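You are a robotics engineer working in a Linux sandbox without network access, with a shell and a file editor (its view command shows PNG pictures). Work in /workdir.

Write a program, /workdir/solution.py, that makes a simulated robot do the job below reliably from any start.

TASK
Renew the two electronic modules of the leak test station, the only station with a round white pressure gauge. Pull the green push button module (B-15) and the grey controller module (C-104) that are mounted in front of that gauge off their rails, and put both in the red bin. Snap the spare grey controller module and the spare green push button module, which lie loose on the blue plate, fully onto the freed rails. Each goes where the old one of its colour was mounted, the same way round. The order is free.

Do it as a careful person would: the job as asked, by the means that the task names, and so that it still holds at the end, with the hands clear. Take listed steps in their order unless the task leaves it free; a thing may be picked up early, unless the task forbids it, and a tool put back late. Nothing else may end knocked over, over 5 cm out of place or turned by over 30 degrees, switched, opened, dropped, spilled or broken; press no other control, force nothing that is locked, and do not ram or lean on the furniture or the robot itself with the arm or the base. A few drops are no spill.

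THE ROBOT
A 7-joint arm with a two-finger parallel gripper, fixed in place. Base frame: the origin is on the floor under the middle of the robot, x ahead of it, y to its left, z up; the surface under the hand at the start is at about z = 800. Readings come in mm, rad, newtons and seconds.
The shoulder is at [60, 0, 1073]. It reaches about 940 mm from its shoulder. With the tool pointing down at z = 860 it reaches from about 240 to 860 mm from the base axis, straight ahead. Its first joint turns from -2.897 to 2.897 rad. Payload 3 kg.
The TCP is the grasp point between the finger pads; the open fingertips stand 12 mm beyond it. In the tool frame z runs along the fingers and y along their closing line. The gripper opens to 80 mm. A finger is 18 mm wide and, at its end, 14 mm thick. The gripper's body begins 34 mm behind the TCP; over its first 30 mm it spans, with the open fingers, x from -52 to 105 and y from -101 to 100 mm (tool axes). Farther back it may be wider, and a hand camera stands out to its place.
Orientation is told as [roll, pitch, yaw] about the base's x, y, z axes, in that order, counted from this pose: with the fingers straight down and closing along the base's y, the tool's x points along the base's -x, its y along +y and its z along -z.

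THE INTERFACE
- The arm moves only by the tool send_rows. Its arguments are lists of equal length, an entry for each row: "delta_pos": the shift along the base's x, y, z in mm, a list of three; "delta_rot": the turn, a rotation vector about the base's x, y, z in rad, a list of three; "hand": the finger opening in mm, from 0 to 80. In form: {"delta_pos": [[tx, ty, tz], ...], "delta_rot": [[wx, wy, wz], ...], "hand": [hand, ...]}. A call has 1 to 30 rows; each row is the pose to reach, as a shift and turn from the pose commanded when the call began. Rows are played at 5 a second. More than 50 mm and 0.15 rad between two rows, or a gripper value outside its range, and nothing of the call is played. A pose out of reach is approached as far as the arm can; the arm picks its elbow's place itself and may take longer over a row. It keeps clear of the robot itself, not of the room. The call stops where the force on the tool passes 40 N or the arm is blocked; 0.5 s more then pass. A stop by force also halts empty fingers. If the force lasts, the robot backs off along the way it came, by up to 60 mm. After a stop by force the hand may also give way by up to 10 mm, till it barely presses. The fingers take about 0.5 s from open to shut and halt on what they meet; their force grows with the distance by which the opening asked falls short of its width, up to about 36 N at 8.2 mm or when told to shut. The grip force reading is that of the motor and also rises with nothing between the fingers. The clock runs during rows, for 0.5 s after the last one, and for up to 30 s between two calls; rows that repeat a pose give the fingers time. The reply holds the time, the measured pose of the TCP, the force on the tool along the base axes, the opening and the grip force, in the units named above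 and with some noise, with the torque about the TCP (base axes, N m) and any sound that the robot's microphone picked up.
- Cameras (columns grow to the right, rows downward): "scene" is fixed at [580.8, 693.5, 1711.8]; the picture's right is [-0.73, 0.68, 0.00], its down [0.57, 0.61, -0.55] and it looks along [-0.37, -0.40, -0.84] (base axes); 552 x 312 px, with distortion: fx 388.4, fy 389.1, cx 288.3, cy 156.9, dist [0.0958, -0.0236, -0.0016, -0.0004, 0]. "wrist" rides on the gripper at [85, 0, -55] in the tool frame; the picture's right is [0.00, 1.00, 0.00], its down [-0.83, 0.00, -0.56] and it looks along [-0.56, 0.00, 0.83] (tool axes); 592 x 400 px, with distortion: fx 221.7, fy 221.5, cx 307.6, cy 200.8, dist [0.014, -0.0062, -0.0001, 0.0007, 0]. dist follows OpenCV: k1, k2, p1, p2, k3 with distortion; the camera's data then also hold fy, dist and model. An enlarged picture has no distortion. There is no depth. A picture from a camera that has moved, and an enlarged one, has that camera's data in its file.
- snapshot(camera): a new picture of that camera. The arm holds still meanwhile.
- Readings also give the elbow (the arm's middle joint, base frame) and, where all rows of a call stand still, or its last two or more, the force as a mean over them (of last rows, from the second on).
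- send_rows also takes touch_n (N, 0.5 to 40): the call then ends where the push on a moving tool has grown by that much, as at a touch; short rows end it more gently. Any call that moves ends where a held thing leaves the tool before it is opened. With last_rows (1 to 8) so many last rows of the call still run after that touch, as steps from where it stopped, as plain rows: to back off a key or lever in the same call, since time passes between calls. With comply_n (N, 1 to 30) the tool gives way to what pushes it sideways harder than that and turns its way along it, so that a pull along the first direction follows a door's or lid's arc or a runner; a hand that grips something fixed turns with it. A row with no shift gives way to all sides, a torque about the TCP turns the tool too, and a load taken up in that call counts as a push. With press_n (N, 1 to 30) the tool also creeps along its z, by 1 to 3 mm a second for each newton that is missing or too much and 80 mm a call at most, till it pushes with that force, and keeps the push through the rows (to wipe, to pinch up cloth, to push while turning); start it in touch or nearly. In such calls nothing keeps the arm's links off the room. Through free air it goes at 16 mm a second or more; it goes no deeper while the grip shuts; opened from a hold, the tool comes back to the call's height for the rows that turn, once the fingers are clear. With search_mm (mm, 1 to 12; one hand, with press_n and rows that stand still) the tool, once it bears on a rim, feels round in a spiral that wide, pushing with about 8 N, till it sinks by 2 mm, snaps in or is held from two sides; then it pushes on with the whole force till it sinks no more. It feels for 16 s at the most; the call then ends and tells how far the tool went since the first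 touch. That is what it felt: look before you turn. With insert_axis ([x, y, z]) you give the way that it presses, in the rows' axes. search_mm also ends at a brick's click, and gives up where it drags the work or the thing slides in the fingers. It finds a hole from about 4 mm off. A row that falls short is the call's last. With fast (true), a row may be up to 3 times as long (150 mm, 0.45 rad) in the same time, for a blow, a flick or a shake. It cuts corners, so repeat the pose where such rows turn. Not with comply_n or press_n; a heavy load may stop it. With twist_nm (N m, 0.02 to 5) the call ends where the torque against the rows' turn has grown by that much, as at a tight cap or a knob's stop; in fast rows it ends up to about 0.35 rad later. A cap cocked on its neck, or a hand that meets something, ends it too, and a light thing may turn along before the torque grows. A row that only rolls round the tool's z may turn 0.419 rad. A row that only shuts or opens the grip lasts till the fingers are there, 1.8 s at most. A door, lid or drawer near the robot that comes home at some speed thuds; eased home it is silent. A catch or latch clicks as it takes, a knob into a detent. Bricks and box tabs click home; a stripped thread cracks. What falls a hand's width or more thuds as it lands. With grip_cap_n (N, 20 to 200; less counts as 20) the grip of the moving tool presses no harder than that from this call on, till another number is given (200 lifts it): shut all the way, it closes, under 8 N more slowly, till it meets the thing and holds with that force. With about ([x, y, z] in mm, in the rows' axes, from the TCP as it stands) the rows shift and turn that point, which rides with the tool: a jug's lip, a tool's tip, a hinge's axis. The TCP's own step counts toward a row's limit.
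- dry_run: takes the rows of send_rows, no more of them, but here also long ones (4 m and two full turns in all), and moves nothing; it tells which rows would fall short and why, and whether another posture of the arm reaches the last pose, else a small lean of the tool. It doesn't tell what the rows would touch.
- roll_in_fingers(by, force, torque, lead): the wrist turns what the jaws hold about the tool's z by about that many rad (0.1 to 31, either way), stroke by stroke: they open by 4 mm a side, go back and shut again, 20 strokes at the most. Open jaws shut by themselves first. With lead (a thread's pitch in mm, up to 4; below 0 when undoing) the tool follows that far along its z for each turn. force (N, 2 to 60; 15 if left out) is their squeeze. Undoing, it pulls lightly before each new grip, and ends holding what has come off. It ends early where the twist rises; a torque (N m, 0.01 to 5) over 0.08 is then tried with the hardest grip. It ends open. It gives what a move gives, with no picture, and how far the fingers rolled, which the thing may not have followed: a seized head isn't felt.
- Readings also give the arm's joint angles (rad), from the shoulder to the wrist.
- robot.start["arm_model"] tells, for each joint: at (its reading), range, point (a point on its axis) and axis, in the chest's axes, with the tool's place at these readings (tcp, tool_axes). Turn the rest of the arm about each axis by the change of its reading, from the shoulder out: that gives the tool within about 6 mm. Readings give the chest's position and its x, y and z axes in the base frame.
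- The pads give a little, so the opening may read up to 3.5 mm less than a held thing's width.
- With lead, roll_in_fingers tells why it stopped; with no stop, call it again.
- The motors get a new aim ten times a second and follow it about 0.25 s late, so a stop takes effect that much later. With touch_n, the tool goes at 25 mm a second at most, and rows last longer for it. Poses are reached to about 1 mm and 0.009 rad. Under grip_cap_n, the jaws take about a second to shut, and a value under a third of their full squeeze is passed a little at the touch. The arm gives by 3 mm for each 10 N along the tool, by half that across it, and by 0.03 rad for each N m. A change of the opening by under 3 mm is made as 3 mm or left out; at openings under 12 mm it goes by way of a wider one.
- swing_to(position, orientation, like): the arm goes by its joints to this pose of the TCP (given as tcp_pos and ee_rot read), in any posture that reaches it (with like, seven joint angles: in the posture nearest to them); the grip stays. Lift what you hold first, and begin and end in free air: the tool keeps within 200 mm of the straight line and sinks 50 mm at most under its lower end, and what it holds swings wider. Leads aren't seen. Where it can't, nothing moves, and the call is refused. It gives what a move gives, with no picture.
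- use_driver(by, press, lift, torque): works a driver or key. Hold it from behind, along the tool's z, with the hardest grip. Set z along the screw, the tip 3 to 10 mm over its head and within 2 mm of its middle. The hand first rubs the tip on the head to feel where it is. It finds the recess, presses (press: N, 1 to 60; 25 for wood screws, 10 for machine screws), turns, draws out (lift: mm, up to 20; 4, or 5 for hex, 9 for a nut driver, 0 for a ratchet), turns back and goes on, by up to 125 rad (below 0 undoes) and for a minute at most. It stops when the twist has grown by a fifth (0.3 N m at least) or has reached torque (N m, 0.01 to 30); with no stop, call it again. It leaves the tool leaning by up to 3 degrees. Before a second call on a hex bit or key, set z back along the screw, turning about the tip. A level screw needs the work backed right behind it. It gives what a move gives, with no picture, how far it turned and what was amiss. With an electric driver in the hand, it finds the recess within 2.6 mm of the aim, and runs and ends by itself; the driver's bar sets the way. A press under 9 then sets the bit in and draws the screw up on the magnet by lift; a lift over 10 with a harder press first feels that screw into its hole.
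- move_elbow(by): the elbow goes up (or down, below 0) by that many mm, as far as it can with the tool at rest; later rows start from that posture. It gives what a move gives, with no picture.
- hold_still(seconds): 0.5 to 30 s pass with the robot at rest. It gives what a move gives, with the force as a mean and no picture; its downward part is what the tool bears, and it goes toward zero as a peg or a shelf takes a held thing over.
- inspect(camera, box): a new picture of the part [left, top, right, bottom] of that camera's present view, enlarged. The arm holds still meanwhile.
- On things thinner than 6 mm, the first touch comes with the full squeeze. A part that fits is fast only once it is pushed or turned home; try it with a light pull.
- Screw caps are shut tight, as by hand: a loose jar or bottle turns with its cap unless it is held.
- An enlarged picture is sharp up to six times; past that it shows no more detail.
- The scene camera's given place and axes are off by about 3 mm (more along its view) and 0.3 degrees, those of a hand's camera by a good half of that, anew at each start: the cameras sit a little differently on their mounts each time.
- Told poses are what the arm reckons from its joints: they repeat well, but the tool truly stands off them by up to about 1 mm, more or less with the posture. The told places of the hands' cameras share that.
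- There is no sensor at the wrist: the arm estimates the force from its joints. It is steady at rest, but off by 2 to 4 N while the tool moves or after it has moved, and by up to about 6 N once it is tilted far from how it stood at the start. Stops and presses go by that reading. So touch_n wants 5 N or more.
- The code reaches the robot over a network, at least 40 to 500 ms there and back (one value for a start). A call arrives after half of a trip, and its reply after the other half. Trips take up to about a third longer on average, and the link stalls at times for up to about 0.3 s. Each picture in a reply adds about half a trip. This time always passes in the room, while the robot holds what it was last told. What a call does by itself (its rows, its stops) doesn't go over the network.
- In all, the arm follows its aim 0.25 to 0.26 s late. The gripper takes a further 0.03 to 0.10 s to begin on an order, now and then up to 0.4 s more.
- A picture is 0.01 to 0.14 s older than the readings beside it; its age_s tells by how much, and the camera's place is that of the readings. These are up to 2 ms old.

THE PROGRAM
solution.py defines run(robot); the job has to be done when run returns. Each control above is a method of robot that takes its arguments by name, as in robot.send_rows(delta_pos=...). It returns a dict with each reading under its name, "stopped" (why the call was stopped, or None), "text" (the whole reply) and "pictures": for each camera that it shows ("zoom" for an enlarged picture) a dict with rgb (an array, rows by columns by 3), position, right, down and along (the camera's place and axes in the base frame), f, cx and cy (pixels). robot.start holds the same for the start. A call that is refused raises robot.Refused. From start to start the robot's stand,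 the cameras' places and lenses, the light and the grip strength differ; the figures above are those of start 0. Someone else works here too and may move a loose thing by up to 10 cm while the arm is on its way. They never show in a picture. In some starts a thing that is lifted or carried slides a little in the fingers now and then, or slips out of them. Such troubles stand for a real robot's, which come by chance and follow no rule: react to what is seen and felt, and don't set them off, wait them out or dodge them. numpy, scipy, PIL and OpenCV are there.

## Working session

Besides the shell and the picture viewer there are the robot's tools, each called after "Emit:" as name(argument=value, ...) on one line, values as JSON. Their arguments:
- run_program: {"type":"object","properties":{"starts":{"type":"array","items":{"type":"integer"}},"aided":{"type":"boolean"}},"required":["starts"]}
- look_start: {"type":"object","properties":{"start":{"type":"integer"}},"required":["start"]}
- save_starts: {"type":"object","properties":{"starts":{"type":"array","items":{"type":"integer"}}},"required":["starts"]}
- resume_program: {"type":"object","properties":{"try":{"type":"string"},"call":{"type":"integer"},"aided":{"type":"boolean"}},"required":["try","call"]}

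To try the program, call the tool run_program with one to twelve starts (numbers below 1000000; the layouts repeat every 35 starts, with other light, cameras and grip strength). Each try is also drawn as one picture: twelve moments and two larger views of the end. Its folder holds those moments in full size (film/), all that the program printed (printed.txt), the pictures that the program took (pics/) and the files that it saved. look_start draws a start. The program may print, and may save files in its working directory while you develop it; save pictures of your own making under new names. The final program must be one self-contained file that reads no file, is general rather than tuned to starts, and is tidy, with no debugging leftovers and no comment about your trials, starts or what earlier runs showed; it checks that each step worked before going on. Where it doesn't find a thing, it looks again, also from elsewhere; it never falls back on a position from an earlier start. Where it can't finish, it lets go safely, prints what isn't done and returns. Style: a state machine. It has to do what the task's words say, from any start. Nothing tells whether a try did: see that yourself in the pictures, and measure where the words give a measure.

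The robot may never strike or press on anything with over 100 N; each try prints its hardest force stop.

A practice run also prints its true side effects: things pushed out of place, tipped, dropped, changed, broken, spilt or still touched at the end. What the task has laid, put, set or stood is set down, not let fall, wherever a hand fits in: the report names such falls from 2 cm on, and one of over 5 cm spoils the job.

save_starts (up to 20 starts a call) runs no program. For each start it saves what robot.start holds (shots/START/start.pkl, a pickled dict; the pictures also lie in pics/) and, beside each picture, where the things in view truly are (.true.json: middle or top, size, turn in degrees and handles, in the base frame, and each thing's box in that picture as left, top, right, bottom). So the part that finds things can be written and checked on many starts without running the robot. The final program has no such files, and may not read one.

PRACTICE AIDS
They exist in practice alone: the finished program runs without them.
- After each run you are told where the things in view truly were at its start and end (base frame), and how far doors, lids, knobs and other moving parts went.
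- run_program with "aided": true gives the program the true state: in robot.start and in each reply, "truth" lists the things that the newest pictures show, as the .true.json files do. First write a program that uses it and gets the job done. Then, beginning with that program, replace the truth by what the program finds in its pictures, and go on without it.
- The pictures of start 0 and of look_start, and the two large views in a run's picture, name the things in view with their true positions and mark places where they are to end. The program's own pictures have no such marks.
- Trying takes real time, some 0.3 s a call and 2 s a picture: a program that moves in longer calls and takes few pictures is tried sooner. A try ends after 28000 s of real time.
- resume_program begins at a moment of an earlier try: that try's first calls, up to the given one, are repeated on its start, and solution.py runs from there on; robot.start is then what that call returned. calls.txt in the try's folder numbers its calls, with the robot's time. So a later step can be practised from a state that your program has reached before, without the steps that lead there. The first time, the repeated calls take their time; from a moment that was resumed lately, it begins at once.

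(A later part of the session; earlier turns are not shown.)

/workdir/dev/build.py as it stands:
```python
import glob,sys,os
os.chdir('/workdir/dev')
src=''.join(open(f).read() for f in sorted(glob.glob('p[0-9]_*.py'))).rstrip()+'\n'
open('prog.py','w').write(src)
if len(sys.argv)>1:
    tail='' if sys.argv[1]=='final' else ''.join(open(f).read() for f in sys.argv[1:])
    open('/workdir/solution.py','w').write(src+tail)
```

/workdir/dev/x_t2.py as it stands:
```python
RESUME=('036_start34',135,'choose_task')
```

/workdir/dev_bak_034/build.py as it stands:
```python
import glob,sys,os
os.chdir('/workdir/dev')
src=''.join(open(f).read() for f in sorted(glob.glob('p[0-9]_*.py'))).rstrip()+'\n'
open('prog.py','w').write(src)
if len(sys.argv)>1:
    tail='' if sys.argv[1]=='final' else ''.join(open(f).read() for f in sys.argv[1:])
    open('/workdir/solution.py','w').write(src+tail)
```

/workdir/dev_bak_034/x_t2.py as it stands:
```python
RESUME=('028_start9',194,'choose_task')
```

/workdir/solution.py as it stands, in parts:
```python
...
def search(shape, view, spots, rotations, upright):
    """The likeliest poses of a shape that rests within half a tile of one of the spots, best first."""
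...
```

```bash
cd /workdir/dev && grep -v confirm ../runs/037_start34/trace.txt | head -40 | cut -c1-170; echo "RESUME=('036_start31',265,'choose_task')" > x_t2.py && python3 build.py x_log.py x_t2.py
```

```text
#135 0 choose_task ps
  #135 plan_grasp ps False 11s
  #135 plan_grasp co mounting 0s
#135 0 approach co
    #137 elbow 0.59 0.415
#140 409.8 grip co
#146 419.7 lift co
  #147 see_load True [ 0.2  0.2 65.9][0.  0.1 0. ] 0s
    #148 422.6 [296.4 651.6 958.8] F [ 3.6  1.6 -1.4] w 63.7 {}  ['heard: pop'] 
#148 422.6 bin_old co
  #150 choose_release [  2.7 -43.5  77.2][-18.9   6.3   0. ] 13s
  #153 see_load True [ 0.2  0.7 76.7][-0.1  0.1  0. ] 1s
  #155 choose_release [  0.6 -27.6  84.2][-12.6  -0.    0. ] 9s
  #157 see_load True [ 0.2  0.7 76.7][-0.2  0.1  0. ] 0s
    #163 468.2 [412.4 188.5 884.1] F [1.9 0.1 0.5] w 63.7 {'touch_n': 7} stopped in row 8: touch by [] 
#165 472.9 check_bin co
#168 474.8 choose_task co
  #168 plan_grasp ps False 12s
  #169 plan_grasp cs mounting 0s
#169 474.8 approach cs
#173 496.3 grip cs
#179 506.4 lift cs
  #180 see_load True [ 0.2 -0.3 65. ][-0.  -0.2  0.1] 0s
#181 509.3 seat_spare cs
  #183 see_load True [ 0.2 -0.5 65. ][ 0.2 -0.2  0.1] 0s
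  #188 see_load True [ 0.2 -0.5 65. ][ 0.2 -0.2  0.1] 0s
    #192 527.4 [296.9 651.2 944.9] F [ 3.3  1.1 -1.5] w 63.9 {'touch_n': 12} stopped in row 14: touch b [] [0.2 0.2 3.5]
    #193 532.5 [296.4 651.2 941.1] F [3.6 0.1 2.3] w 63.9 {'touch_n': 21} stopped in row 22: touch b ['heard: snap'] [ 0.1  0.4 -0.3]
  #194 see_load True [ 0.2 -0.4 65. ][ 0.2 -0.2  0.1] 0s
    #195 534.7 [296.5 651.1 941.1] F [ 3.8  0.9 -1.3] w 63.9 {'touch_n': 6} stopped in row 5: touch by [] [ 0.1  0.4 -0.3]
  #195 push_home True [ 0.1  0.4 -0.3] 0s
#197 539.3 check_seat cs
#199 540.5 choose_task cs
  #206 plan_grasp ps w5 c1.42 tool [514.7 143.3 854.6] up[  0   0 -10] x[ -1 -10   0] lay [439.7 166.1 824. ] up[  0   0 -10] x[10  0  0] 8s
#206 540.5 approach ps
#210 556.5 grip ps
    #214 563.9 [226.8 501.1 855.6] F [3.3 0.1 1.1] w 24.9 {'touch_n': 7} stopped in row 13: touch b [] 
#216 566.7 lift ps
  #217 see_load True [-20.7  -0.7  -7.1][177.  -0.  -0.] 3s
#218 572.4 lay_spare ps
```

Emit:
resume_program(try="036_start31", call=265, aided=true)

```text
start 31: the program ran to its end; ended at 778 s after 4 calls; force stops 0; side effects: none; picture: runs/038_start31/film.png
truly, at the start (base frame, mm): push button module middle [377.0, 601.0, 901.0], turned -45.0 degrees; reject bin middle [392.0, 209.0, 862.0], turned -135.0 degrees; controller module middle [294.0, 649.0, 917.0], turned -45.0 degrees; spare run switch middle [163.0, 467.0, 887.0], turned to 0.0 degrees (shut 0.0, open 70.0); leak test run switch middle [304.0, 638.0, 963.0], turned to 70.0 degrees (shut 0.0, open 70.0); leak test data plug middle [233.0, 655.0, 917.0], turned -45.0 degrees; controller module middle [153.0, 479.0, 841.0], turned -45.0 degrees; leak test data cable middle [215.0, 617.0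, 847.0]; leak test start button middle [355.0, 611.0, 920.0], slid to -0.0 (shut 0.0, open 3.0); leak test stop button middle [371.0, 595.0, 920.0], slid to -0.0 (shut 0.0, open 3.0); spare start button middle [232.0, 392.0, 843.0], slid to -0.0 (shut 0.0, open 3.0)
truly, at the end (base frame, mm): leak test button rail middle [379.0, 603.0, 878.0], turned -45.0 degrees; push button module middle [152.0, 567.0, 827.0], turned -45.0 degrees; reject bin middle [392.0, 209.0, 862.0], turned -135.0 degrees; controller module middle [349.0, 247.0, 845.0], turned -135.0 degrees; leak test run switch middle [338.0, 237.0, 891.0], turned to 70.0 degrees (shut 0.0, open 70.0); spare run switch middle [304.0, 638.0, 963.0], turned to 0.0 degrees (shut 0.0, open 70.0); spare stop button middle [371.0, 595.0, 919.0], slid to -0.0 (shut 0.0, open 3.0); gauging data plug middle [478.0, 467.0, 917.0], turned -45.0 degrees; spare start button middle [355.0, 611.0, 919.0], slid to -0.0 (shut 0.0, open 3.0); leak test data plug middle [233.0, 655.0, 917.0], turned -45.0 degrees; gauging data cable middle [418.0, 425.0, 855.0]
truly, parts that move: spare run switch turns from 0 (shut) to 70 (open) degrees: 0 at the start, 0 to 0 on the way, 0 at the end; leak test run switch turns from 0 (shut) to 70 (open) degrees: 70 at the start, 70 to 70 on the way, 70 at the end; leak test start button slides from 0 (shut) to 3 (open) mm: -0 at the start, -0 to -0 on the way, -0 at the end; leak test stop button slides from 0 (shut) to 3 (open) mm: -0 at the start, -0 to 0.1 on the way, 0.1 at the end; spare start button slides from 0 (shut) to 3 (open) mm: -0 at the start, -0 to -0 on the way, -0 at the end; pressure knob turns from 0 (shut) to 270 (open) degrees: 225 at the start, 225 to 225 on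 the way, 225 at the end; gauging run switch turns from 0 (shut) to 70 (open) degrees: 70 at the start, 70 to 70 on the way, 70 at the end; test ram slides from 0 (shut) to 36 (open) mm: -0 at the start, -0 to -0 on the way, -0 at the end
Giving up: the old push button module lies where the hand cannot take it.
Not done: the old push button module is not in the bin.
```

```bash
cd /workdir/dev && python3 build.py final && cd .. && wc solution.py && awk 'length>120' solution.py; python3 - <<'EOF'
import ast, re, collections
src = open('/workdir/solution.py').read(); tree = ast.parse(src)
defs = set()
for n in ast.walk(tree):
    if isinstance(n, (ast.FunctionDef, ast.ClassDef)): defs.add(n.name)
    if isinstance(n, ast.alias): defs.add(n.asname or n.name)
    if isinstance(n, ast.Name) and isinstance(n.ctx, ast.Store): defs.add(n.id)
    if isinstance(n, ast.Attribute) and isinstance(n.ctx, ast.Store): defs.add(n.attr)
    if isinstance(n, ast.arg): defs.add(n.arg)
used = {n.id for n in ast.walk(tree) if isinstance(n, ast.Name) and isinstance(n.ctx, ast.Load)} | {n.attr for n in ast.walk(tree) if isinstance(n, ast.Attribute) and isinstance(n.ctx, ast.Load)}
print('unused:', sorted(d for d in defs - used if not d.startswith('__')))
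print([l for l in src.split('\n') if re.search(r'open\(|pickle|truth|TODO|debug|trial run|start \d', l)])
EOF
grep -n '#' solution.py | grep -v -- '-----' | cut -c1-150; grep -n 'print(' solution.py
```

```text
 1481  8146 69084 solution.py
unused: ['ConvexHull', '_']
[]
167:# A module's axes: z up from its feet, x to its back, y along its rail.
214:# Room that the station's fittings take up, from between the mounts and in the mounts' axes.
217:    Prism(GREY, [(77, 0), (135, 96), (400, 96), (400, 0)], 1, *WIDE),       # air hoses
218:    box(GREY, (160, 400), WIDE, (0, 250)),                                  # gauge and test head
219:    box(GREY, (50, 400), (-31, 400), (0, 72)),                              # valves
220:    box(GREY, (-55, 50), (82, 110), (0, 78)),                               # power unit
221:    box(GREY, (60, 400), (-175, -105), (0, 22)),                            # terminal box
222:    box(GREY, (-20, 400), (-1200, -175), (0, 90))], spacing=15)             # next station
344:ANY_WAY = np.eye(6)     # rows of shift and turn that a fit may combine
346:SEEN, LIKELY, SURE = .52, .62, .72      # shares of matched edges
347:LEAST_SHOWN = .2                        # with less than this share of its edges in view, a shape's fit counts less
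515:DOWN = np.diag([-1., 1., -1.])      # the tool's axes with the fingers down and the camera facing along x
519:ELBOW_ASIDE, WOUND_UP = .45, 1.     # angles of the third joint past which the posture is put right
575:        self.camera = View(picture, self.pose.inv @ place)      # in the tool's axes
736:ACROSS = facing(np.pi / 2)      # the tool's axes on an upright module that is held by its front and back
737:PAD = 3                         # from the TCP on to the middle of the pads
738:UPRIGHT = .45                   # the most that a module may lean and still be taken that way
739:MARGIN = 4                      # room that the hand keeps to other things
743:Grasp = namedtuple('Grasp', 'cost tool square width')   # tool poses in the module's axes, before and after closing
773:        self.hold = Pose(ACROSS, hold)      # the tool's pose on the module for mounting
826:        self.failed_tools = []      # tool poses in which it could not be gripped or set down
913:TABLE_GAP = 30          # from the plate's far edge to the stations' table
914:CARRY = 78              # height above the mounts at which a module clears its neighbours and the bin
915:RIM = 4.7               # a module that stays higher than this above its seat stands on the rail
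916:HOME = 1.6              # one that stays higher than this has not snapped on
917:STRAY = 170             # a module on the table that is farther than this from a lost one is another station's
946:        self.module = None      # the one that is being worked on
947:        self.bench = None       # between the two mounts, with their axes
948:        self.plate = None       # its extent along the bench's x and y
962:                    print(f'The {self.module.name} slipped out of the fingers.')
966:                    print(f'{state.__name__}: {reason}')
968:            print(f'Giving up: {reason}.')
1190:                print(f'Not done: the {module.name} is not {"in the bin" if module.old else "on its rail"}.')
1192:            print('Both modules are renewed.')
```

```bash
cd /workdir/dev && sed -i '/ConvexHull/d' p1_geometry.py && python3 build.py final && cd .. && python3 -c "import solution; print(solution.run)" && rm -rf __pycache__ && tail -5 solution.py && md5sum solution.py
```

```text
<function run at 0x7f5a03243c40>
        arm.move(backed(arm.pose, 40), step=10)


def run(robot):
    Job(robot).run()
e88459a79a094a061d553fc0432d88c2  solution.py
```

Emit:
run_program(starts=[140,141,142,143,144,145,146,147,148,149,150,151])

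```text
start 140: the program ran to its end; ended at 290 s after 137 calls; force stops 0; side effects: none; picture: runs/039_start140/film.png
truly, at the start (base frame, mm): push button module middle [342.0, 565.0, 901.0], turned -45.0 degrees; reject bin middle [357.0, 173.0, 862.0], turned -135.0 degrees; controller module middle [259.0, 614.0, 917.0], turned -45.0 degrees; leak test run switch middle [269.0, 602.0, 963.0], turned to 70.0 degrees (shut 0.0, open 70.0); leak test stop button middle [336.0, 559.0, 920.0], slid to -0.0 (shut 0.0, open 3.0); leak test start button middle [319.0, 576.0, 920.0], slid to -0.0 (shut 0.0, open 3.0); gauging data plug middle [443.0, 432.0, 917.0], turned -45.0 degrees; gauging run switch middle [514.0, 414.0, 963.0], turned to 70.0 degrees (shut 0.0, open 70.0); spare run switch middle [128.0, 432.0, 887.0], turned to 0.0 degrees (shut 0.0, open 70.0); leak test data plug middle [198.0, 620.0, 917.0], turned -45.0 degrees; gauging data cable middle [383.0, 389.0, 855.0]; controller module middle [504.0, 426.0, 917.0], turned -45.0 degrees; spare start button middle [196.0, 356.0, 843.0], slid to -0.0 (shut 0.0, open 3.0); spare stop button middle [213.0, 340.0, 843.0], slid to -0.0 (shut 0.0, open 3.0); valve lead middle [427.0, 652.0, 939.0]; controller module middle [118.0, 443.0, 841.0], turned -45.0 degrees
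truly, at the end (base frame, mm): push button module middle [306.0, 193.0, 829.0], turned -133.0 degrees; reject bin middle [357.0, 173.0, 862.0], turned -135.0 degrees; leak test controller rail middle [263.0, 618.0, 878.0], turned -45.0 degrees; controller module middle [394.0, 135.0, 845.0], turned -135.0 degrees; spare run switch middle [268.0, 603.0, 963.0], turned to 0.0 degrees (shut 0.0, open 70.0); leak test stop button middle [300.0, 199.0, 848.0], slid to -0.0 (shut 0.0, open 3.0); leak test start button middle [316.0, 216.0, 848.0], slid to -0.0 (shut 0.0, open 3.0); spare stop button middle [335.0, 560.0, 919.0], slid to -0.0 (shut 0.0, open 3.0); gauging data plug middle [443.0, 432.0, 917.0], turned -45.0 degrees; spare start button middle [319.0, 576.0, 919.0], slid to -0.0 (shut 0.0, open 3.0); leak test data plug middle [198.0, 620.0, 917.0], turned -45.0 degrees; gauging data cable middle [383.0, 389.0, 855.0]
truly, parts that move: leak test run switch turns from 0 (shut) to 70 (open) degrees: 70 at the start, 70 to 70 on the way, 70 at the end; leak test stop button slides from 0 (shut) to 3 (open) mm: -0 at the start, -0 to -0 on the way, -0 at the end; leak test start button slides from 0 (shut) to 3 (open) mm: -0 at the start, -0 to -0 on the way, -0 at the end; gauging run switch turns from 0 (shut) to 70 (open) degrees: 70 at the start, 70 to 70 on the way, 70 at the end; spare run switch turns from 0 (shut) to 70 (open) degrees: 0 at the start, 0 to 0 on the way, 0 at the end; spare start button slides from 0 (shut) to 3 (open) mm: -0 at the start, -0 to -0 on the way, -0 at the end; spare stop button slides from 0 (shut) to 3 (open) mm: -0 at the start, -0 to -0 on the way, -0 at the end; pressure knob turns from 0 (shut) to 270 (open) degrees: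 225 at the start, 225 to 225 on the way, 225 at the end
Both modules are renewed.

start 141: the program ran to its end; ended at 409 s after 180 calls; force stops 0; side effects: none; picture: runs/039_start141/film.png
truly, at the start (base frame, mm): leak test button rail middle [450.0, 603.0, 878.0], turned -45.0 degrees; push button module middle [448.0, 601.0, 901.0], turned -45.0 degrees; reject bin middle [463.0, 209.0, 862.0], turned -135.0 degrees; controller module middle [365.0, 649.0, 917.0], turned -45.0 degrees; spare run switch middle [234.0, 467.0, 887.0], turned to 0.0 degrees (shut 0.0, open 70.0); leak test run switch middle [375.0, 637.0, 963.0], turned to 70.0 degrees (shut 0.0, open 70.0); leak test data plug middle [304.0, 655.0, 917.0], turned -45.0 degrees; controller module middle [224.0, 479.0, 841.0], turned -45.0 degrees; leak test start button middle [426.0, 611.0, 920.0], slid to -0.0 (shut 0.0, open 3.0); leak test stop button middle [442.0, 595.0, 920.0], slid to -0.0 (shut 0.0, open 3.0); leak test data cable middle [286.0, 617.0, 847.0]; spare start button middle [303.0, 392.0, 843.0], slid to -0.0 (shut 0.0, open 3.0); spare stop button middle [319.0, 375.0, 843.0], slid to -0.0 (shut 0.0, open 3.0)
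truly, at the end (base frame, mm): leak test button rail middle [450.0, 603.0, 878.0], turned -45.0 degrees; push button module middle [426.0, 225.0, 829.0], turned -131.0 degrees; reject bin middle [463.0, 209.0, 862.0], turned -135.0 degrees; leak test controller rail middle [369.0, 653.0, 878.0], turned -45.0 degrees; controller module middle [504.0, 166.0, 845.0], turned -135.0 degrees; spare run switch middle [374.0, 638.0, 963.0], turned to 0.0 degrees (shut 0.0, open 70.0); leak test stop button middle [419.0, 231.0, 848.0], slid to -0.0 (shut 0.0, open 3.0); leak test start button middle [434.0, 248.0, 848.0], slid to -0.0 (shut 0.0, open 3.0); spare stop button middle [442.0, 595.0, 919.0], slid to -0.0 (shut 0.0, open 3.0); spare start button middle [425.0, 611.0, 919.0], slid to -0.0 (shut 0.0, open 3.0); gauging data plug middle [549.0, 467.0, 917.0], turned -45.0 degrees; leak test data plug middle [304.0, 655.0, 917.0], turned -45.0 degrees; gauging data cable middle [489.0, 425.0, 855.0]
truly, parts that move: spare run switch turns from 0 (shut) to 70 (open) degrees: 0 at the start, 0 to 0 on the way, 0 at the end; leak test run switch turns from 0 (shut) to 70 (open) degrees: 70 at the start, 70 to 70 on the way, 70 at the end; leak test start button slides from 0 (shut) to 3 (open) mm: -0 at the start, -0 to -0 on the way, -0 at the end; leak test stop button slides from 0 (shut) to 3 (open) mm: -0 at the start, -0 to -0 on the way, -0 at the end; spare start button slides from 0 (shut) to 3 (open) mm: -0 at the start, -0 to -0 on the way, -0 at the end; spare stop button slides from 0 (shut) to 3 (open) mm: -0 at the start, -0 to -0 on the way, -0 at the end; pressure knob turns from 0 (shut) to 270 (open) degrees: 225 at the start, 225 to 225 on the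 way, 225 at the end; gauging run switch turns from 0 (shut) to 70 (open) degrees: 70 at the start, 70 to 70 on the way, 70 at the end
The spare controller module slipped out of the fingers.
Both modules are renewed.

start 142: the program ran to its end; ended at 391 s after 170 calls; force stops 0; side effects: none; picture: runs/039_start142/film.png
truly, at the start (base frame, mm): push button module middle [692.0, 108.0, 901.0], turned -90.0 degrees; reject bin middle [425.0, -180.0, 862.0], turned -180.0 degrees; controller module middle [667.0, 200.0, 917.0], turned -90.0 degrees; spare run switch middle [446.0, 165.0, 887.0], turned to 0.0 degrees (shut 0.0, open 70.0); controller module middle [447.0, 180.0, 841.0], turned -90.0 degrees; spare start button middle [441.0, 63.0, 843.0], slid to -0.0 (shut 0.0, open 3.0)
truly, at the end (base frame, mm): push button module middle [404.0, -140.0, 829.0], turned 179.0 degrees; reject bin middle [425.0, -180.0, 862.0], turned 180.0 degrees; leak test controller rail middle [673.0, 201.0, 878.0], turned -90.0 degrees; controller module middle [423.0, -229.0, 845.0], turned 179.0 degrees; spare run switch middle [666.0, 186.0, 963.0], turned to 0.0 degrees (shut 0.0, open 70.0); leak test stop button middle [404.0, -131.0, 848.0], slid to -0.0 (shut 0.0, open 3.0); leak test start button middle [427.0, -131.0, 848.0], slid to -0.0 (shut 0.0, open 3.0); spare stop button middle [683.0, 108.0, 919.0], slid to -0.0 (shut 0.0, open 3.0); gauging data plug middle [668.0, -58.0, 917.0], turned -90.0 degrees; spare start button middle [683.0, 131.0, 919.0], slid to -0.0 (shut 0.0, open 3.0); leak test run switch middle [408.0, -228.0, 891.0], turned to 70.0 degrees (shut 0.0, open 70.0); gauging data cable middle [596.0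, -45.0, 855.0]; leak test data plug middle [628.0, 248.0, 917.0], turned -90.0 degrees
truly, parts that move: spare run switch turns from 0 (shut) to 70 (open) degrees: 0 at the start, 0 to 0 on the way, 0 at the end; spare start button slides from 0 (shut) to 3 (open) mm: -0 at the start, -0 to -0 on the way, -0 at the end; leak test run switch turns from 0 (shut) to 70 (open) degrees: 70 at the start, 70 to 70 on the way, 70 at the end; pressure knob turns from 0 (shut) to 270 (open) degrees: 225 at the start, 225 to 225 on the way, 225 at the end; leak test start button slides from 0 (shut) to 3 (open) mm: -0 at the start, -0 to -0 on the way, -0 at the end; leak test stop button slides from 0 (shut) to 3 (open) mm: -0 at the start, -0 to -0 on the way, -0 at the end; test ram slides from 0 (shut) to 36 (open) mm: -0 at the start, -0 to -0 on the way, -0 at the end; gauging run switch turns from 0 (shut) to 70 (open) degrees: 70 at the start, 70 to 70 on the way, 70 at the end
The spare controller module slipped out of the fingers.
Both modules are renewed.

start 143: the program ran to its end; ended at 334 s after 151 calls; force stops 0; side effects: none; picture: runs/039_start143/film.png
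truly, at the start (base frame, mm): leak test button rail middle [379.0, 603.0, 878.0], turned -45.0 degrees; push button module middle [377.0, 601.0, 901.0], turned -45.0 degrees; reject bin middle [392.0, 209.0, 862.0], turned -135.0 degrees; controller module middle [294.0, 649.0, 917.0], turned -45.0 degrees; spare run switch middle [163.0, 467.0, 887.0], turned to 0.0 degrees (shut 0.0, open 70.0); controller module middle [153.0, 479.0, 841.0], turned -45.0 degrees; leak test data plug middle [233.0, 655.0, 917.0], turned -45.0 degrees; leak test run switch middle [304.0, 638.0, 963.0], turned to 70.0 degrees (shut 0.0, open 70.0); leak test data cable middle [215.0, 617.0, 847.0]; spare start button middle [232.0, 392.0, 843.0], slid to -0.0 (shut 0.0, open 3.0); spare stop button middle [248.0, 376.0, 843.0], slid to -0.0 (shut 0.0, open 3.0); push button module middle [254.0, 382.0, 825.0], turned -45.0 degrees
truly, at the end (base frame, mm): leak test button rail middle [379.0, 603.0, 878.0], turned -45.0 degrees; push button module middle [345.0, 223.0, 829.0], turned -134.0 degrees; reject bin middle [392.0, 209.0, 862.0], turned -135.0 degrees; leak test controller rail middle [298.0, 653.0, 878.0], turned -45.0 degrees; controller module middle [416.0, 183.0, 845.0], turned -136.0 degrees; spare run switch middle [304.0, 638.0, 963.0], turned to 0.0 degrees (shut 0.0, open 70.0); leak test stop button middle [339.0, 228.0, 848.0], slid to -0.0 (shut 0.0, open 3.0); leak test start button middle [355.0, 245.0, 848.0], slid to -0.0 (shut 0.0, open 3.0); leak test run switch middle [404.0, 173.0, 891.0], turned to 70.0 degrees (shut 0.0, open 70.0); spare stop button middle [370.0, 595.0, 919.0], slid to -0.0 (shut 0.0, open 3.0); gauging data plug middle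 [478.0, 467.0, 917.0], turned -45.0 degrees; spare start button middle [354.0, 611.0, 919.0], slid to -0.0 (shut 0.0, open 3.0); gauging data cable middle [418.0, 425.0, 855.0]; leak test data plug middle [233.0, 655.0, 917.0], turned -45.0 degrees
truly, parts that move: spare run switch turns from 0 (shut) to 70 (open) degrees: 0 at the start, 0 to 0 on the way, 0 at the end; leak test run switch turns from 0 (shut) to 70 (open) degrees: 70 at the start, 70 to 70 on the way, 70 at the end; spare start button slides from 0 (shut) to 3 (open) mm: -0 at the start, -0 to -0 on the way, -0 at the end; spare stop button slides from 0 (shut) to 3 (open) mm: -0 at the start, -0 to -0 on the way, -0 at the end; leak test start button slides from 0 (shut) to 3 (open) mm: -0 at the start, -0 to -0 on the way, -0 at the end; leak test stop button slides from 0 (shut) to 3 (open) mm: -0 at the start, -0 to -0 on the way, -0 at the end; pressure knob turns from 0 (shut) to 270 (open) degrees: 225 at the start, 225 to 225 on the way, 225 at the end; gauging run switch turns from 0 (shut) to 70 (open) degrees: 70 at the start, 70 to 70 on the way, 70 at the end
Both modules are renewed.

start 144: the program ran to its end; ended at 278 s after 142 calls; force stops 0; side effects: none; picture: runs/039_start144/film.png
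truly, at the start (base frame, mm): push button module middle [342.0, 565.0, 901.0], turned -45.0 degrees; reject bin middle [357.0, 173.0, 862.0], turned -135.0 degrees; controller module middle [259.0, 613.0, 917.0], turned -45.0 degrees; leak test run switch middle [269.0, 602.0, 963.0], turned to 70.0 degrees (shut 0.0, open 70.0); leak test stop button middle [336.0, 559.0, 920.0], slid to -0.0 (shut 0.0, open 3.0); leak test start button middle [320.0, 576.0, 920.0], slid to -0.0 (shut 0.0, open 3.0); gauging data plug middle [443.0, 431.0, 917.0], turned -45.0 degrees; gauging run switch middle [514.0, 414.0, 963.0], turned to 70.0 degrees (shut 0.0, open 70.0); leak test data plug middle [198.0, 619.0, 917.0], turned -45.0 degrees; spare run switch middle [128.0, 432.0, 887.0], turned to 0.0 degrees (shut 0.0, open 70.0); pressure knob middle [411.0, 770.0, 1080.0], turned to 225.0 degrees (shut 0.0, open 270.0); valve lead middle [427.0, 652.0, 939.0]; controller module middle [504.0, 425.0, 917.0], turned -45.0 degrees; gauging data cable middle [383.0, 389.0, 855.0]; switch lead middle [517.0, 665.0, 993.0]; spare start button middle [197.0, 356.0, 843.0], slid to -0.0 (shut 0.0, open 3.0)
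truly, at the end (base frame, mm): push button module middle [307.0, 191.0, 829.0], turned -131.0 degrees; reject bin middle [357.0, 173.0, 862.0], turned -135.0 degrees; leak test controller rail middle [263.0, 618.0, 878.0], turned -45.0 degrees; controller module middle [391.0, 134.0, 845.0], turned -134.0 degrees; spare run switch middle [268.0, 603.0, 963.0], turned to 0.0 degrees (shut 0.0, open 70.0); leak test stop button middle [300.0, 196.0, 848.0], slid to -0.0 (shut 0.0, open 3.0); leak test start button middle [315.0, 214.0, 848.0], slid to -0.0 (shut 0.0, open 3.0); spare stop button middle [336.0, 560.0, 920.0], slid to -0.0 (shut 0.0, open 3.0); gauging data plug middle [443.0, 431.0, 917.0], turned -45.0 degrees; spare start button middle [319.0, 576.0, 920.0], slid to -0.0 (shut 0.0, open 3.0); leak test run switch middle [380.0, 124.0, 891.0], turned to 70.0 degrees (shut 0.0, open 70.0); gauging data cable middle [383.0, 389.0, 855.0]; leak test data plug middle [198.0, 619.0, 917.0], turned -45.0 degrees
truly, parts that move: leak test run switch turns from 0 (shut) to 70 (open) degrees: 70 at the start, 70 to 70 on the way, 70 at the end; leak test stop button slides from 0 (shut) to 3 (open) mm: -0 at the start, -0 to -0 on the way, -0 at the end; leak test start button slides from 0 (shut) to 3 (open) mm: -0 at the start, -0 to -0 on the way, -0 at the end; gauging run switch turns from 0 (shut) to 70 (open) degrees: 70 at the start, 70 to 70 on the way, 70 at the end; spare run switch turns from 0 (shut) to 70 (open) degrees: 0 at the start, 0 to 0 on the way, 0 at the end; pressure knob turns from 0 (shut) to 270 (open) degrees: 225 at the start, 225 to 225 on the way, 225 at the end; spare start button slides from 0 (shut) to 3 (open) mm: -0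 at the start, -0 to -0 on the way, -0 at the end; spare stop button slides from 0 (shut) to 3 (open) mm: -0 at the start, -0 to -0 on the way, -0 at the end
Both modules are renewed.

start 145: the program ran to its end; ended at 440 s after 145 calls; force stops 0; side effects: controller spare tipped; controller spare on the floor; picture: runs/039_start145/film.png
truly, at the start (base frame, mm): push button module middle [342.0, 636.0, 901.0], turned -45.0 degrees; reject bin middle [357.0, 244.0, 862.0], turned -135.0 degrees; leak test controller rail middle [263.0, 688.0, 878.0], turned -45.0 degrees; controller module middle [259.0, 684.0, 917.0], turned -45.0 degrees; gauging run switch middle [514.0, 485.0, 963.0], turned to 70.0 degrees (shut 0.0, open 70.0); gauging data plug middle [443.0, 502.0, 917.0], turned -45.0 degrees; spare stop button middle [213.0, 411.0, 843.0], slid to -0.0 (shut 0.0, open 3.0); gauging data cable middle [383.0, 460.0, 855.0]; spare start button middle [196.0, 427.0, 843.0], slid to -0.0 (shut 0.0, open 3.0); spare run switch middle [128.0, 503.0, 887.0], turned to 0.0 degrees (shut 0.0, open 70.0); controller module middle [504.0, 496.0, 917.0], turned -45.0 degrees; push button module middle [219.0, 417.0, 825.0], turned -45.0 degrees; leak test stop button middle [336.0, 630.0, 920.0], slid to -0.0 (shut 0.0, open 3.0); gauging start button middle [549.0, 449.0, 920.0], slid to -0.0 (shut 0.0, open 3.0); leak test run switch middle [269.0, 673.0, 963.0], turned to 70.0 degrees (shut 0.0, open 70.0); gauging stop button middle [566.0, 433.0, 920.0], slid to -0.0 (shut 0.0, open 3.0)
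truly, at the end (base frame, mm): leak test button rail middle [344.0, 639.0, 878.0], turned -45.0 degrees; push button module middle [312.0, 258.0, 829.0], turned -133.0 degrees; reject bin middle [357.0, 244.0, 862.0], turned -135.0 degrees; leak test controller rail middle [263.0, 688.0, 878.0], turned -45.0 degrees; controller module middle [390.0, 195.0, 845.0], turned -134.0 degrees; leak test stop button middle [306.0, 264.0, 848.0], slid to -0.0 (shut 0.0, open 3.0); leak test start button middle [322.0, 281.0, 848.0], slid to -0.0 (shut 0.0, open 3.0); spare stop button middle [336.0, 630.0, 920.0], slid to -0.0 (shut 0.0, open 3.0); gauging data plug middle [443.0, 502.0, 917.0], turned -45.0 degrees; spare start button middle [319.0, 647.0, 920.0], slid to -0.0 (shut 0.0, open 3.0); gauging data cable middle [383.0, 460.0, 855.0]; leak test data plug middle [198.0, 690.0, 917.0], turned -45.0 degrees
truly, parts that move: gauging run switch turns from 0 (shut) to 70 (open) degrees: 70 at the start, 70 to 70 on the way, 70 at the end; spare stop button slides from 0 (shut) to 3 (open) mm: -0 at the start, -0 to -0 on the way, -0 at the end; spare start button slides from 0 (shut) to 3 (open) mm: -0 at the start, -0 to -0 on the way, -0 at the end; spare run switch turns from 0 (shut) to 70 (open) degrees: 0 at the start, 0 to 0 on the way, 0 at the end; leak test stop button slides from 0 (shut) to 3 (open) mm: -0 at the start, -0 to -0 on the way, -0 at the end; gauging start button slides from 0 (shut) to 3 (open) mm: -0 at the start, -0 to -0 on the way, -0 at the end; leak test run switch turns from 0 (shut) to 70 (open) degrees: 70 at the start, 70 to 70 on the way, 70 at the end; gauging stop button slides from 0 (shut) to 3 (open) mm: -0 at the start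, -0 to -0 on the way, -0 at the end
The spare controller module slipped out of the fingers.
Giving up: the spare controller module was not found again.
Not done: the spare controller module is not on its rail.

start 146: the program ran to its end; ended at 266 s after 139 calls; force stops 0; side effects: none; picture: runs/039_start146/film.png
truly, at the start (base frame, mm): push button module middle [692.0, 108.0, 901.0], turned -90.0 degrees; reject bin middle [425.0, -180.0, 862.0], turned 180.0 degrees; controller module middle [667.0, 200.0, 917.0], turned -90.0 degrees; spare run switch middle [446.0, 165.0, 887.0], turned to 0.0 degrees (shut 0.0, open 70.0); spare start button middle [441.0, 63.0, 843.0], slid to -0.0 (shut 0.0, open 3.0); spare stop button middle [441.0, 40.0, 843.0], slid to -0.0 (shut 0.0, open 3.0); leak test run switch middle [666.0, 185.0, 963.0], turned to 70.0 degrees (shut 0.0, open 70.0); controller module middle [447.0, 180.0, 841.0], turned -90.0 degrees; push button module middle [450.0, 40.0, 825.0], turned -90.0 degrees; leak test data plug middle [628.0, 248.0, 917.0], turned -90.0 degrees; leak test stop button middle [683.0, 108.0, 920.0], slid to -0.0 (shut 0.0, open 3.0); leak test start button middle [683.0, 131.0, 920.0], slid to -0.0 (shut 0.0, open 3.0); gauging data plug middle [668.0, -58.0, 917.0], turned -90.0 degrees; gauging data cable middle [596.0, -45.0, 855.0]; leak test data cable middle [589.0, 234.0, 847.0]; gauging run switch middle [706.0, -121.0, 963.0], turned to 70.0 degrees (shut 0.0, open 70.0)
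truly, at the end (base frame, mm): push button module middle [401.0, -130.0, 829.0], turned -178.0 degrees; reject bin middle [425.0, -180.0, 862.0], turned 180.0 degrees; leak test controller rail middle [673.0, 200.0, 878.0], turned -90.0 degrees; controller module middle [422.0, -207.0, 845.0], turned -178.0 degrees; spare run switch middle [666.0, 186.0, 963.0], turned to 0.0 degrees (shut 0.0, open 70.0); leak test stop button middle [401.0, -122.0, 848.0], slid to -0.0 (shut 0.0, open 3.0); leak test start button middle [424.0, -121.0, 848.0], slid to -0.0 (shut 0.0, open 3.0); leak test run switch middle [407.0, -207.0, 891.0], turned to 70.0 degrees (shut 0.0, open 70.0); spare stop button middle [683.0, 109.0, 919.0], slid to -0.0 (shut 0.0, open 3.0); gauging data plug middle [668.0, -58.0, 917.0], turned -90.0 degrees; spare start button middle [683.0, 132.0, 919.0], slid to -0.0 (shut 0.0, open 3.0); leak test data plug middle [628.0, 248.0, 917.0], turned -90.0 degrees; gauging data cable middle [596.0, -45.0, 855.0]
truly, parts that move: spare run switch turns from 0 (shut) to 70 (open) degrees: 0 at the start, 0 to 0 on the way, 0 at the end; spare start button slides from 0 (shut) to 3 (open) mm: -0 at the start, -0 to -0 on the way, -0 at the end; spare stop button slides from 0 (shut) to 3 (open) mm: -0 at the start, -0 to -0 on the way, -0 at the end; leak test run switch turns from 0 (shut) to 70 (open) degrees: 70 at the start, 70 to 70 on the way, 70 at the end; leak test stop button slides from 0 (shut) to 3 (open) mm: -0 at the start, -0 to -0 on the way, -0 at the end; leak test start button slides from 0 (shut) to 3 (open) mm: -0 at the start, -0 to -0 on the way, -0 at the end; gauging run switch turns from 0 (shut) to 70 (open) degrees: 70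 at the start, 70 to 70 on the way, 70 at the end; pressure knob turns from 0 (shut) to 270 (open) degrees: 225 at the start, 225 to 225 on the way, 225 at the end
Both modules are renewed.

start 147: the program ran to its end; ended at 305 s after 148 calls; force stops 0; side effects: none; picture: runs/039_start147/film.png
truly, at the start (base frame, mm): leak test button rail middle [380.0, 603.0, 878.0], turned -45.0 degrees; push button module middle [377.0, 601.0, 901.0], turned -45.0 degrees; reject bin middle [392.0, 209.0, 862.0], turned -135.0 degrees; controller module middle [295.0, 649.0, 917.0], turned -45.0 degrees; gauging run switch middle [549.0, 449.0, 963.0], turned to 70.0 degrees (shut 0.0, open 70.0)
truly, at the end (base frame, mm): push button module middle [341.0, 228.0, 829.0], turned -133.0 degrees; reject bin middle [392.0, 209.0, 862.0], turned -135.0 degrees; leak test controller rail middle [299.0, 653.0, 878.0], turned -45.0 degrees; controller module middle [410.0, 188.0, 845.0], turned -134.0 degrees; spare run switch middle [304.0, 638.0, 963.0], turned to 0.0 degrees (shut 0.0, open 70.0); leak test stop button middle [335.0, 233.0, 848.0], slid to -0.0 (shut 0.0, open 3.0); leak test start button middle [351.0, 250.0, 848.0], slid to -0.0 (shut 0.0, open 3.0); leak test run switch middle [399.0, 178.0, 891.0], turned to 70.0 degrees (shut 0.0, open 70.0); spare stop button middle [371.0, 595.0, 920.0], slid to -0.0 (shut 0.0, open 3.0); gauging data plug middle [478.0, 467.0, 917.0], turned -45.0 degrees; spare start button middle [355.0, 611.0, 920.0], slid to -0.0 (shut 0.0, open 3.0); gauging data cable middle [418.0, 425.0, 855.0]; leak test data plug middle [233.0, 655.0, 917.0], turned -45.0 degrees
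truly, parts that move: gauging run switch turns from 0 (shut) to 70 (open) degrees: 70 at the start, 70 to 70 on the way, 70 at the end; spare run switch turns from 0 (shut) to 70 (open) degrees: 0 at the start, 0 to 0 on the way, 0 at the end; spare stop button slides from 0 (shut) to 3 (open) mm: -0 at the start, -0 to -0 on the way, -0 at the end; spare start button slides from 0 (shut) to 3 (open) mm: -0 at the start, -0 to -0 on the way, -0 at the end; leak test run switch turns from 0 (shut) to 70 (open) degrees: 70 at the start, 70 to 70 on the way, 70 at the end; leak test start button slides from 0 (shut) to 3 (open) mm: -0 at the start, -0 to -0 on the way, -0 at the end; leak test stop button slides from 0 (shut) to 3 (open) mm: -0 at the start, -0 to -0 on the way, -0 at the end; pressure knob turns from 0 (shut) to 270 (open) degrees: 225 at the start, 225 to 225 on the way, 225 at the end
Both modules are renewed.

start 148: the program ran to its end; ended at 311 s after 157 calls; force stops 0; side effects: none; picture: runs/039_start148/film.png
truly, at the start (base frame, mm): push button module middle [342.0, 565.0, 901.0], turned -45.0 degrees; reject bin middle [357.0, 173.0, 862.0], turned -135.0 degrees; controller module middle [259.0, 614.0, 917.0], turned -45.0 degrees; spare run switch middle [128.0, 432.0, 887.0], turned to 0.0 degrees (shut 0.0, open 70.0); controller module middle [118.0, 443.0, 841.0], turned -45.0 degrees; leak test data plug middle [198.0, 620.0, 917.0], turned -45.0 degrees; spare start button middle [196.0, 356.0, 843.0], slid to -0.0 (shut 0.0, open 3.0); leak test data cable middle [180.0, 582.0, 847.0]; leak test run switch middle [269.0, 602.0, 963.0], turned to 70.0 degrees (shut 0.0, open 70.0); spare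 stop button middle [213.0, 340.0, 843.0], slid to -0.0 (shut 0.0, open 3.0)
truly, at the end (base frame, mm): push button module middle [307.0, 192.0, 829.0], turned -132.0 degrees; reject bin middle [357.0, 173.0, 862.0], turned -135.0 degrees; leak test controller rail middle [263.0, 618.0, 878.0], turned -45.0 degrees; controller module middle [384.0, 153.0, 845.0], turned -135.0 degrees; spare run switch middle [268.0, 603.0, 963.0], turned to 0.0 degrees (shut 0.0, open 70.0); leak test stop button middle [300.0, 198.0, 848.0], slid to -0.0 (shut 0.0, open 3.0); leak test start button middle [316.0, 215.0, 848.0], slid to -0.0 (shut 0.0, open 3.0); leak test run switch middle [373.0, 143.0, 891.0], turned to 70.0 degrees (shut 0.0, open 70.0); spare stop button middle [335.0, 560.0, 919.0], slid to -0.0 (shut 0.0, open 3.0); gauging data plug middle [443.0, 432.0, 917.0], turned -45.0 degrees; spare start button middle [319.0, 576.0, 919.0], slid to -0.0 (shut 0.0, open 3.0); leak test data plug middle [198.0, 620.0, 917.0], turned -45.0 degrees; gauging data cable middle [383.0, 389.0, 855.0]
truly, parts that move: spare run switch turns from 0 (shut) to 70 (open) degrees: 0 at the start, 0 to 0 on the way, 0 at the end; spare start button slides from 0 (shut) to 3 (open) mm: -0 at the start, -0 to -0 on the way, -0 at the end; leak test run switch turns from 0 (shut) to 70 (open) degrees: 70 at the start, 70 to 70 on the way, 70 at the end; spare stop button slides from 0 (shut) to 3 (open) mm: -0 at the start, -0 to -0 on the way, -0 at the end; leak test stop button slides from 0 (shut) to 3 (open) mm: -0 at the start, -0 to -0 on the way, -0 at the end; leak test start button slides from 0 (shut) to 3 (open) mm: -0 at the start, -0 to -0 on the way, -0 at the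 end; pressure knob turns from 0 (shut) to 270 (open) degrees: 225 at the start, 225 to 225 on the way, 225 at the end; gauging run switch turns from 0 (shut) to 70 (open) degrees: 70 at the start, 70 to 70 on the way, 70 at the end
Both modules are renewed.

start 149: the program ran to its end; ended at 415 s after 170 calls; force stops 0; side effects: none; picture: runs/039_start149/film.png
truly, at the start (base frame, mm): push button module middle [342.0, 636.0, 901.0], turned -45.0 degrees; reject bin middle [357.0, 244.0, 862.0], turned -135.0 degrees; controller module middle [259.0, 684.0, 917.0], turned -45.0 degrees; light sensor stand middle [664.0, 384.0, 1021.0], turned -45.0 degrees; metal sensor stand middle [774.0, 233.0, 1032.0], turned -45.0 degrees; gauging stop button middle [566.0, 433.0, 920.0], slid to -0.0 (shut 0.0, open 3.0); gauging start button middle [549.0, 449.0, 920.0], slid to -0.0 (shut 0.0, open 3.0); gauging run switch middle [514.0, 485.0, 963.0], turned to 70.0 degrees (shut 0.0, open 70.0); push button module middle [572.0, 439.0, 901.0], turned -45.0 degrees; controller module middle [504.0, 496.0, 917.0], turned -45.0 degrees; gauging data plug middle [443.0, 502.0, 917.0], turned -45.0 degrees; motor trim knob middle [872.0, 161.0, 932.0], turned to 180.0 degrees (shut 0.0, open 180.0); light sensor stand lead middle [721.0, 432.0, 879.0]; metal sensor stand lead middle [813.0, 340.0, 879.0]; gauging data cable middle [383.0, 460.0, 855.0]
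truly, at the end (base frame, mm): push button module middle [306.0, 264.0, 829.0], turned -133.0 degrees; reject bin middle [357.0, 244.0, 862.0], turned -135.0 degrees; leak test controller rail middle [263.0, 688.0, 878.0], turned -45.0 degrees; controller module middle [375.0, 223.0, 845.0], turned -134.0 degrees; spare run switch middle [268.0, 673.0, 963.0], turned to 0.0 degrees (shut 0.0, open 70.0); leak test stop button middle [300.0, 270.0, 848.0], slid to -0.0 (shut 0.0, open 3.0); leak test start button middle [315.0, 287.0, 848.0], slid to -0.0 (shut 0.0, open 3.0); leak test run switch middle [364.0, 213.0, 891.0], turned to 70.0 degrees (shut 0.0, open 70.0); spare stop button middle [335.0, 631.0, 919.0], slid to -0.0 (shut 0.0, open 3.0); gauging data plug middle [443.0, 502.0, 917.0], turned -45.0 degrees; spare start button middle [319.0, 647.0, 919.0], slid to -0.0 (shut 0.0, open 3.0); gauging data cable middle [383.0, 460.0, 855.0]; leak test data plug middle [198.0, 690.0, 917.0], turned -45.0 degrees
truly, parts that move: gauging stop button slides from 0 (shut) to 3 (open) mm: -0 at the start, -0 to -0 on the way, -0 at the end; gauging start button slides from 0 (shut) to 3 (open) mm: -0 at the start, -0 to -0 on the way, -0 at the end; gauging run switch turns from 0 (shut) to 70 (open) degrees: 70 at the start, 70 to 70 on the way, 70 at the end; motor trim knob turns from 0 (shut) to 180 (open) degrees: 180 at the start, 180 to 180 on the way, 180 at the end; leak test run switch turns from 0 (shut) to 70 (open) degrees: 70 at the start, 70 to 70 on the way, 70 at the end; leak test stop button slides from 0 (shut) to 3 (open) mm: -0 at the start, -0 to -0 on the way, -0 at the end; leak test start button slides from 0 (shut) to 3 (open)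 mm: -0 at the start, -0 to -0 on the way, -0 at the end; pressure knob turns from 0 (shut) to 270 (open) degrees: 225 at the start, 225 to 225 on the way, 225 at the end
The spare controller module slipped out of the fingers.
Both modules are renewed.

start 150: the program ran to its end; ended at 337 s after 139 calls; force stops 0; side effects: none; picture: runs/039_start150/film.png
truly, at the start (base frame, mm): leak test button rail middle [695.0, 108.0, 878.0], turned -90.0 degrees; push button module middle [692.0, 108.0, 901.0], turned -90.0 degrees; reject bin middle [425.0, -180.0, 862.0], turned -180.0 degrees; leak test controller rail middle [673.0, 201.0, 878.0], turned -90.0 degrees; controller module middle [667.0, 200.0, 917.0], turned -90.0 degrees; gauging run switch middle [706.0, -121.0, 963.0], turned to 70.0 degrees (shut 0.0, open 70.0); gauging data plug middle [668.0, -58.0, 917.0], turned -90.0 degrees; gauging data cable middle [596.0, -45.0, 855.0]; controller module middle [707.0, -106.0, 917.0], turned -90.0 degrees; spare stop button middle [441.0, 40.0, 843.0], slid to -0.0 (shut 0.0, open 3.0); spare start button middle [441.0, 63.0, 843.0], slid to -0.0 (shut 0.0, open 3.0); gauging start button middle [706.0, -171.0, 920.0], slid to -0.0 (shut 0.0, open 3.0); spare run switch middle [446.0, 165.0, 887.0], turned to 0.0 degrees (shut 0.0, open 70.0); leak test stop button middle [683.0, 108.0, 920.0], slid to -0.0 (shut 0.0, open 3.0); gauging stop button middle [706.0, -194.0, 920.0], slid to -0.0 (shut 0.0, open 3.0); push button module middle [449.0, 40.0, 825.0], turned -90.0 degrees
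truly, at the end (base frame, mm): push button module middle [402.0, -131.0, 829.0], turned -178.0 degrees; reject bin middle [425.0, -180.0, 862.0], turned 180.0 degrees; leak test controller rail middle [673.0, 201.0, 878.0], turned -90.0 degrees; controller module middle [423.0, -209.0, 845.0], turned 179.0 degrees; spare run switch middle [666.0, 187.0, 963.0], turned to 0.0 degrees (shut 0.0, open 70.0); leak test stop button middle [401.0, -122.0, 848.0], slid to -0.0 (shut 0.0, open 3.0); leak test start button middle [424.0, -121.0, 848.0], slid to -0.0 (shut 0.0, open 3.0); leak test run switch middle [408.0, -208.0, 891.0], turned to 70.0 degrees (shut 0.0, open 70.0); spare stop button middle [683.0, 108.0, 919.0], slid to -0.0 (shut 0.0, open 3.0); gauging data plug middle [668.0, -58.0, 917.0], turned -90.0 degrees; spare start button middle [683.0, 131.0, 919.0], slid to -0.0 (shut 0.0, open 3.0); leak test data plug middle [628.0, 248.0, 917.0], turned -90.0 degrees; gauging data cable middle [596.0, -45.0, 855.0]
truly, parts that move: gauging run switch turns from 0 (shut) to 70 (open) degrees: 70 at the start, 70 to 70 on the way, 70 at the end; spare stop button slides from 0 (shut) to 3 (open) mm: -0 at the start, -0 to -0 on the way, -0 at the end; spare start button slides from 0 (shut) to 3 (open) mm: -0 at the start, -0 to -0 on the way, -0 at the end; gauging start button slides from 0 (shut) to 3 (open) mm: -0 at the start, -0 to -0 on the way, -0 at the end; spare run switch turns from 0 (shut) to 70 (open) degrees: 0 at the start, 0 to 0 on the way, 0 at the end; leak test stop button slides from 0 (shut) to 3 (open) mm: -0 at the start, -0 to -0 on the way, -0 at the end; gauging stop button slides from 0 (shut) to 3 (open) mm: -0 at the start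, -0 to -0 on the way, -0 at the end; leak test run switch turns from 0 (shut) to 70 (open) degrees: 70 at the start, 70 to 70 on the way, 70 at the end
Both modules are renewed.

start 151: the program ran to its end; ended at 292 s after 140 calls; force stops 0; side effects: none; picture: runs/039_start151/film.png
truly, at the start (base frame, mm): push button module middle [377.0, 601.0, 901.0], turned -45.0 degrees; reject bin middle [392.0, 209.0, 862.0], turned -135.0 degrees; controller module middle [294.0, 649.0, 917.0], turned -45.0 degrees; leak test run switch middle [304.0, 638.0, 963.0], turned to 70.0 degrees (shut 0.0, open 70.0); spare run switch middle [163.0, 467.0, 887.0], turned to 0.0 degrees (shut 0.0, open 70.0); leak test stop button middle [371.0, 595.0, 920.0], slid to -0.0 (shut 0.0, open 3.0); gauging data plug middle [478.0, 467.0, 917.0], turned -45.0 degrees; leak test start button middle [355.0, 611.0, 920.0], slid to -0.0 (shut 0.0, open 3.0); spare stop button middle [248.0, 376.0, 843.0], slid to -0.0 (shut 0.0, open 3.0); spare start button middle [232.0, 392.0, 843.0], slid to -0.0 (shut 0.0, open 3.0); gauging run switch middle [549.0, 450.0, 963.0], turned to 70.0 degrees (shut 0.0, open 70.0); gauging data cable middle [418.0, 425.0, 855.0]; leak test data plug middle [233.0, 655.0, 917.0], turned -45.0 degrees; push button module middle [254.0, 382.0, 825.0], turned -45.0 degrees; controller module middle [153.0, 479.0, 841.0], turned -45.0 degrees; controller module middle [539.0, 461.0, 917.0], turned -45.0 degrees
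truly, at the end (base frame, mm): push button module middle [340.0, 229.0, 829.0], turned -134.0 degrees; reject bin middle [392.0, 209.0, 862.0], turned -135.0 degrees; leak test controller rail middle [298.0, 653.0, 878.0], turned -45.0 degrees; controller module middle [423.0, 192.0, 845.0], turned 45.0 degrees; spare run switch middle [303.0, 638.0, 963.0], turned to 0.0 degrees (shut 0.0, open 70.0); leak test stop button middle [334.0, 235.0, 848.0], slid to -0.0 (shut 0.0, open 3.0); leak test start button middle [350.0, 251.0, 848.0], slid to -0.0 (shut 0.0, open 3.0); spare stop button middle [371.0, 595.0, 919.0], slid to -0.0 (shut 0.0, open 3.0); leak test run switch middle [434.0, 202.0, 891.0], turned to 70.0 degrees (shut 0.0, open 70.0); spare start button middle [354.0, 611.0, 920.0], slid to -0.0 (shut 0.0, open 3.0); gauging data plug middle [478.0, 467.0, 917.0], turned -45.0 degrees; leak test data plug middle [233.0, 655.0, 917.0], turned -45.0 degrees; gauging data cable middle [418.0, 425.0, 855.0]
truly, parts that move: leak test run switch turns from 0 (shut) to 70 (open) degrees: 70 at the start, 70 to 70 on the way, 70 at the end; spare run switch turns from 0 (shut) to 70 (open) degrees: 0 at the start, 0 to 0 on the way, 0 at the end; leak test stop button slides from 0 (shut) to 3 (open) mm: -0 at the start, -0 to -0 on the way, -0 at the end; leak test start button slides from 0 (shut) to 3 (open) mm: -0 at the start, -0 to -0 on the way, -0 at the end; spare stop button slides from 0 (shut) to 3 (open) mm: -0 at the start, -0 to -0 on the way, -0 at the end; spare start button slides from 0 (shut) to 3 (open) mm: -0 at the start, -0 to -0 on the way, -0 at the end; gauging run switch turns from 0 (shut) to 70 (open) degrees: 70 at the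 start, 70 to 70 on the way, 70 at the end; pressure knob turns from 0 (shut) to 270 (open) degrees: 225 at the start, 225 to 225 on the way, 225 at the end
Both modules are renewed.
```

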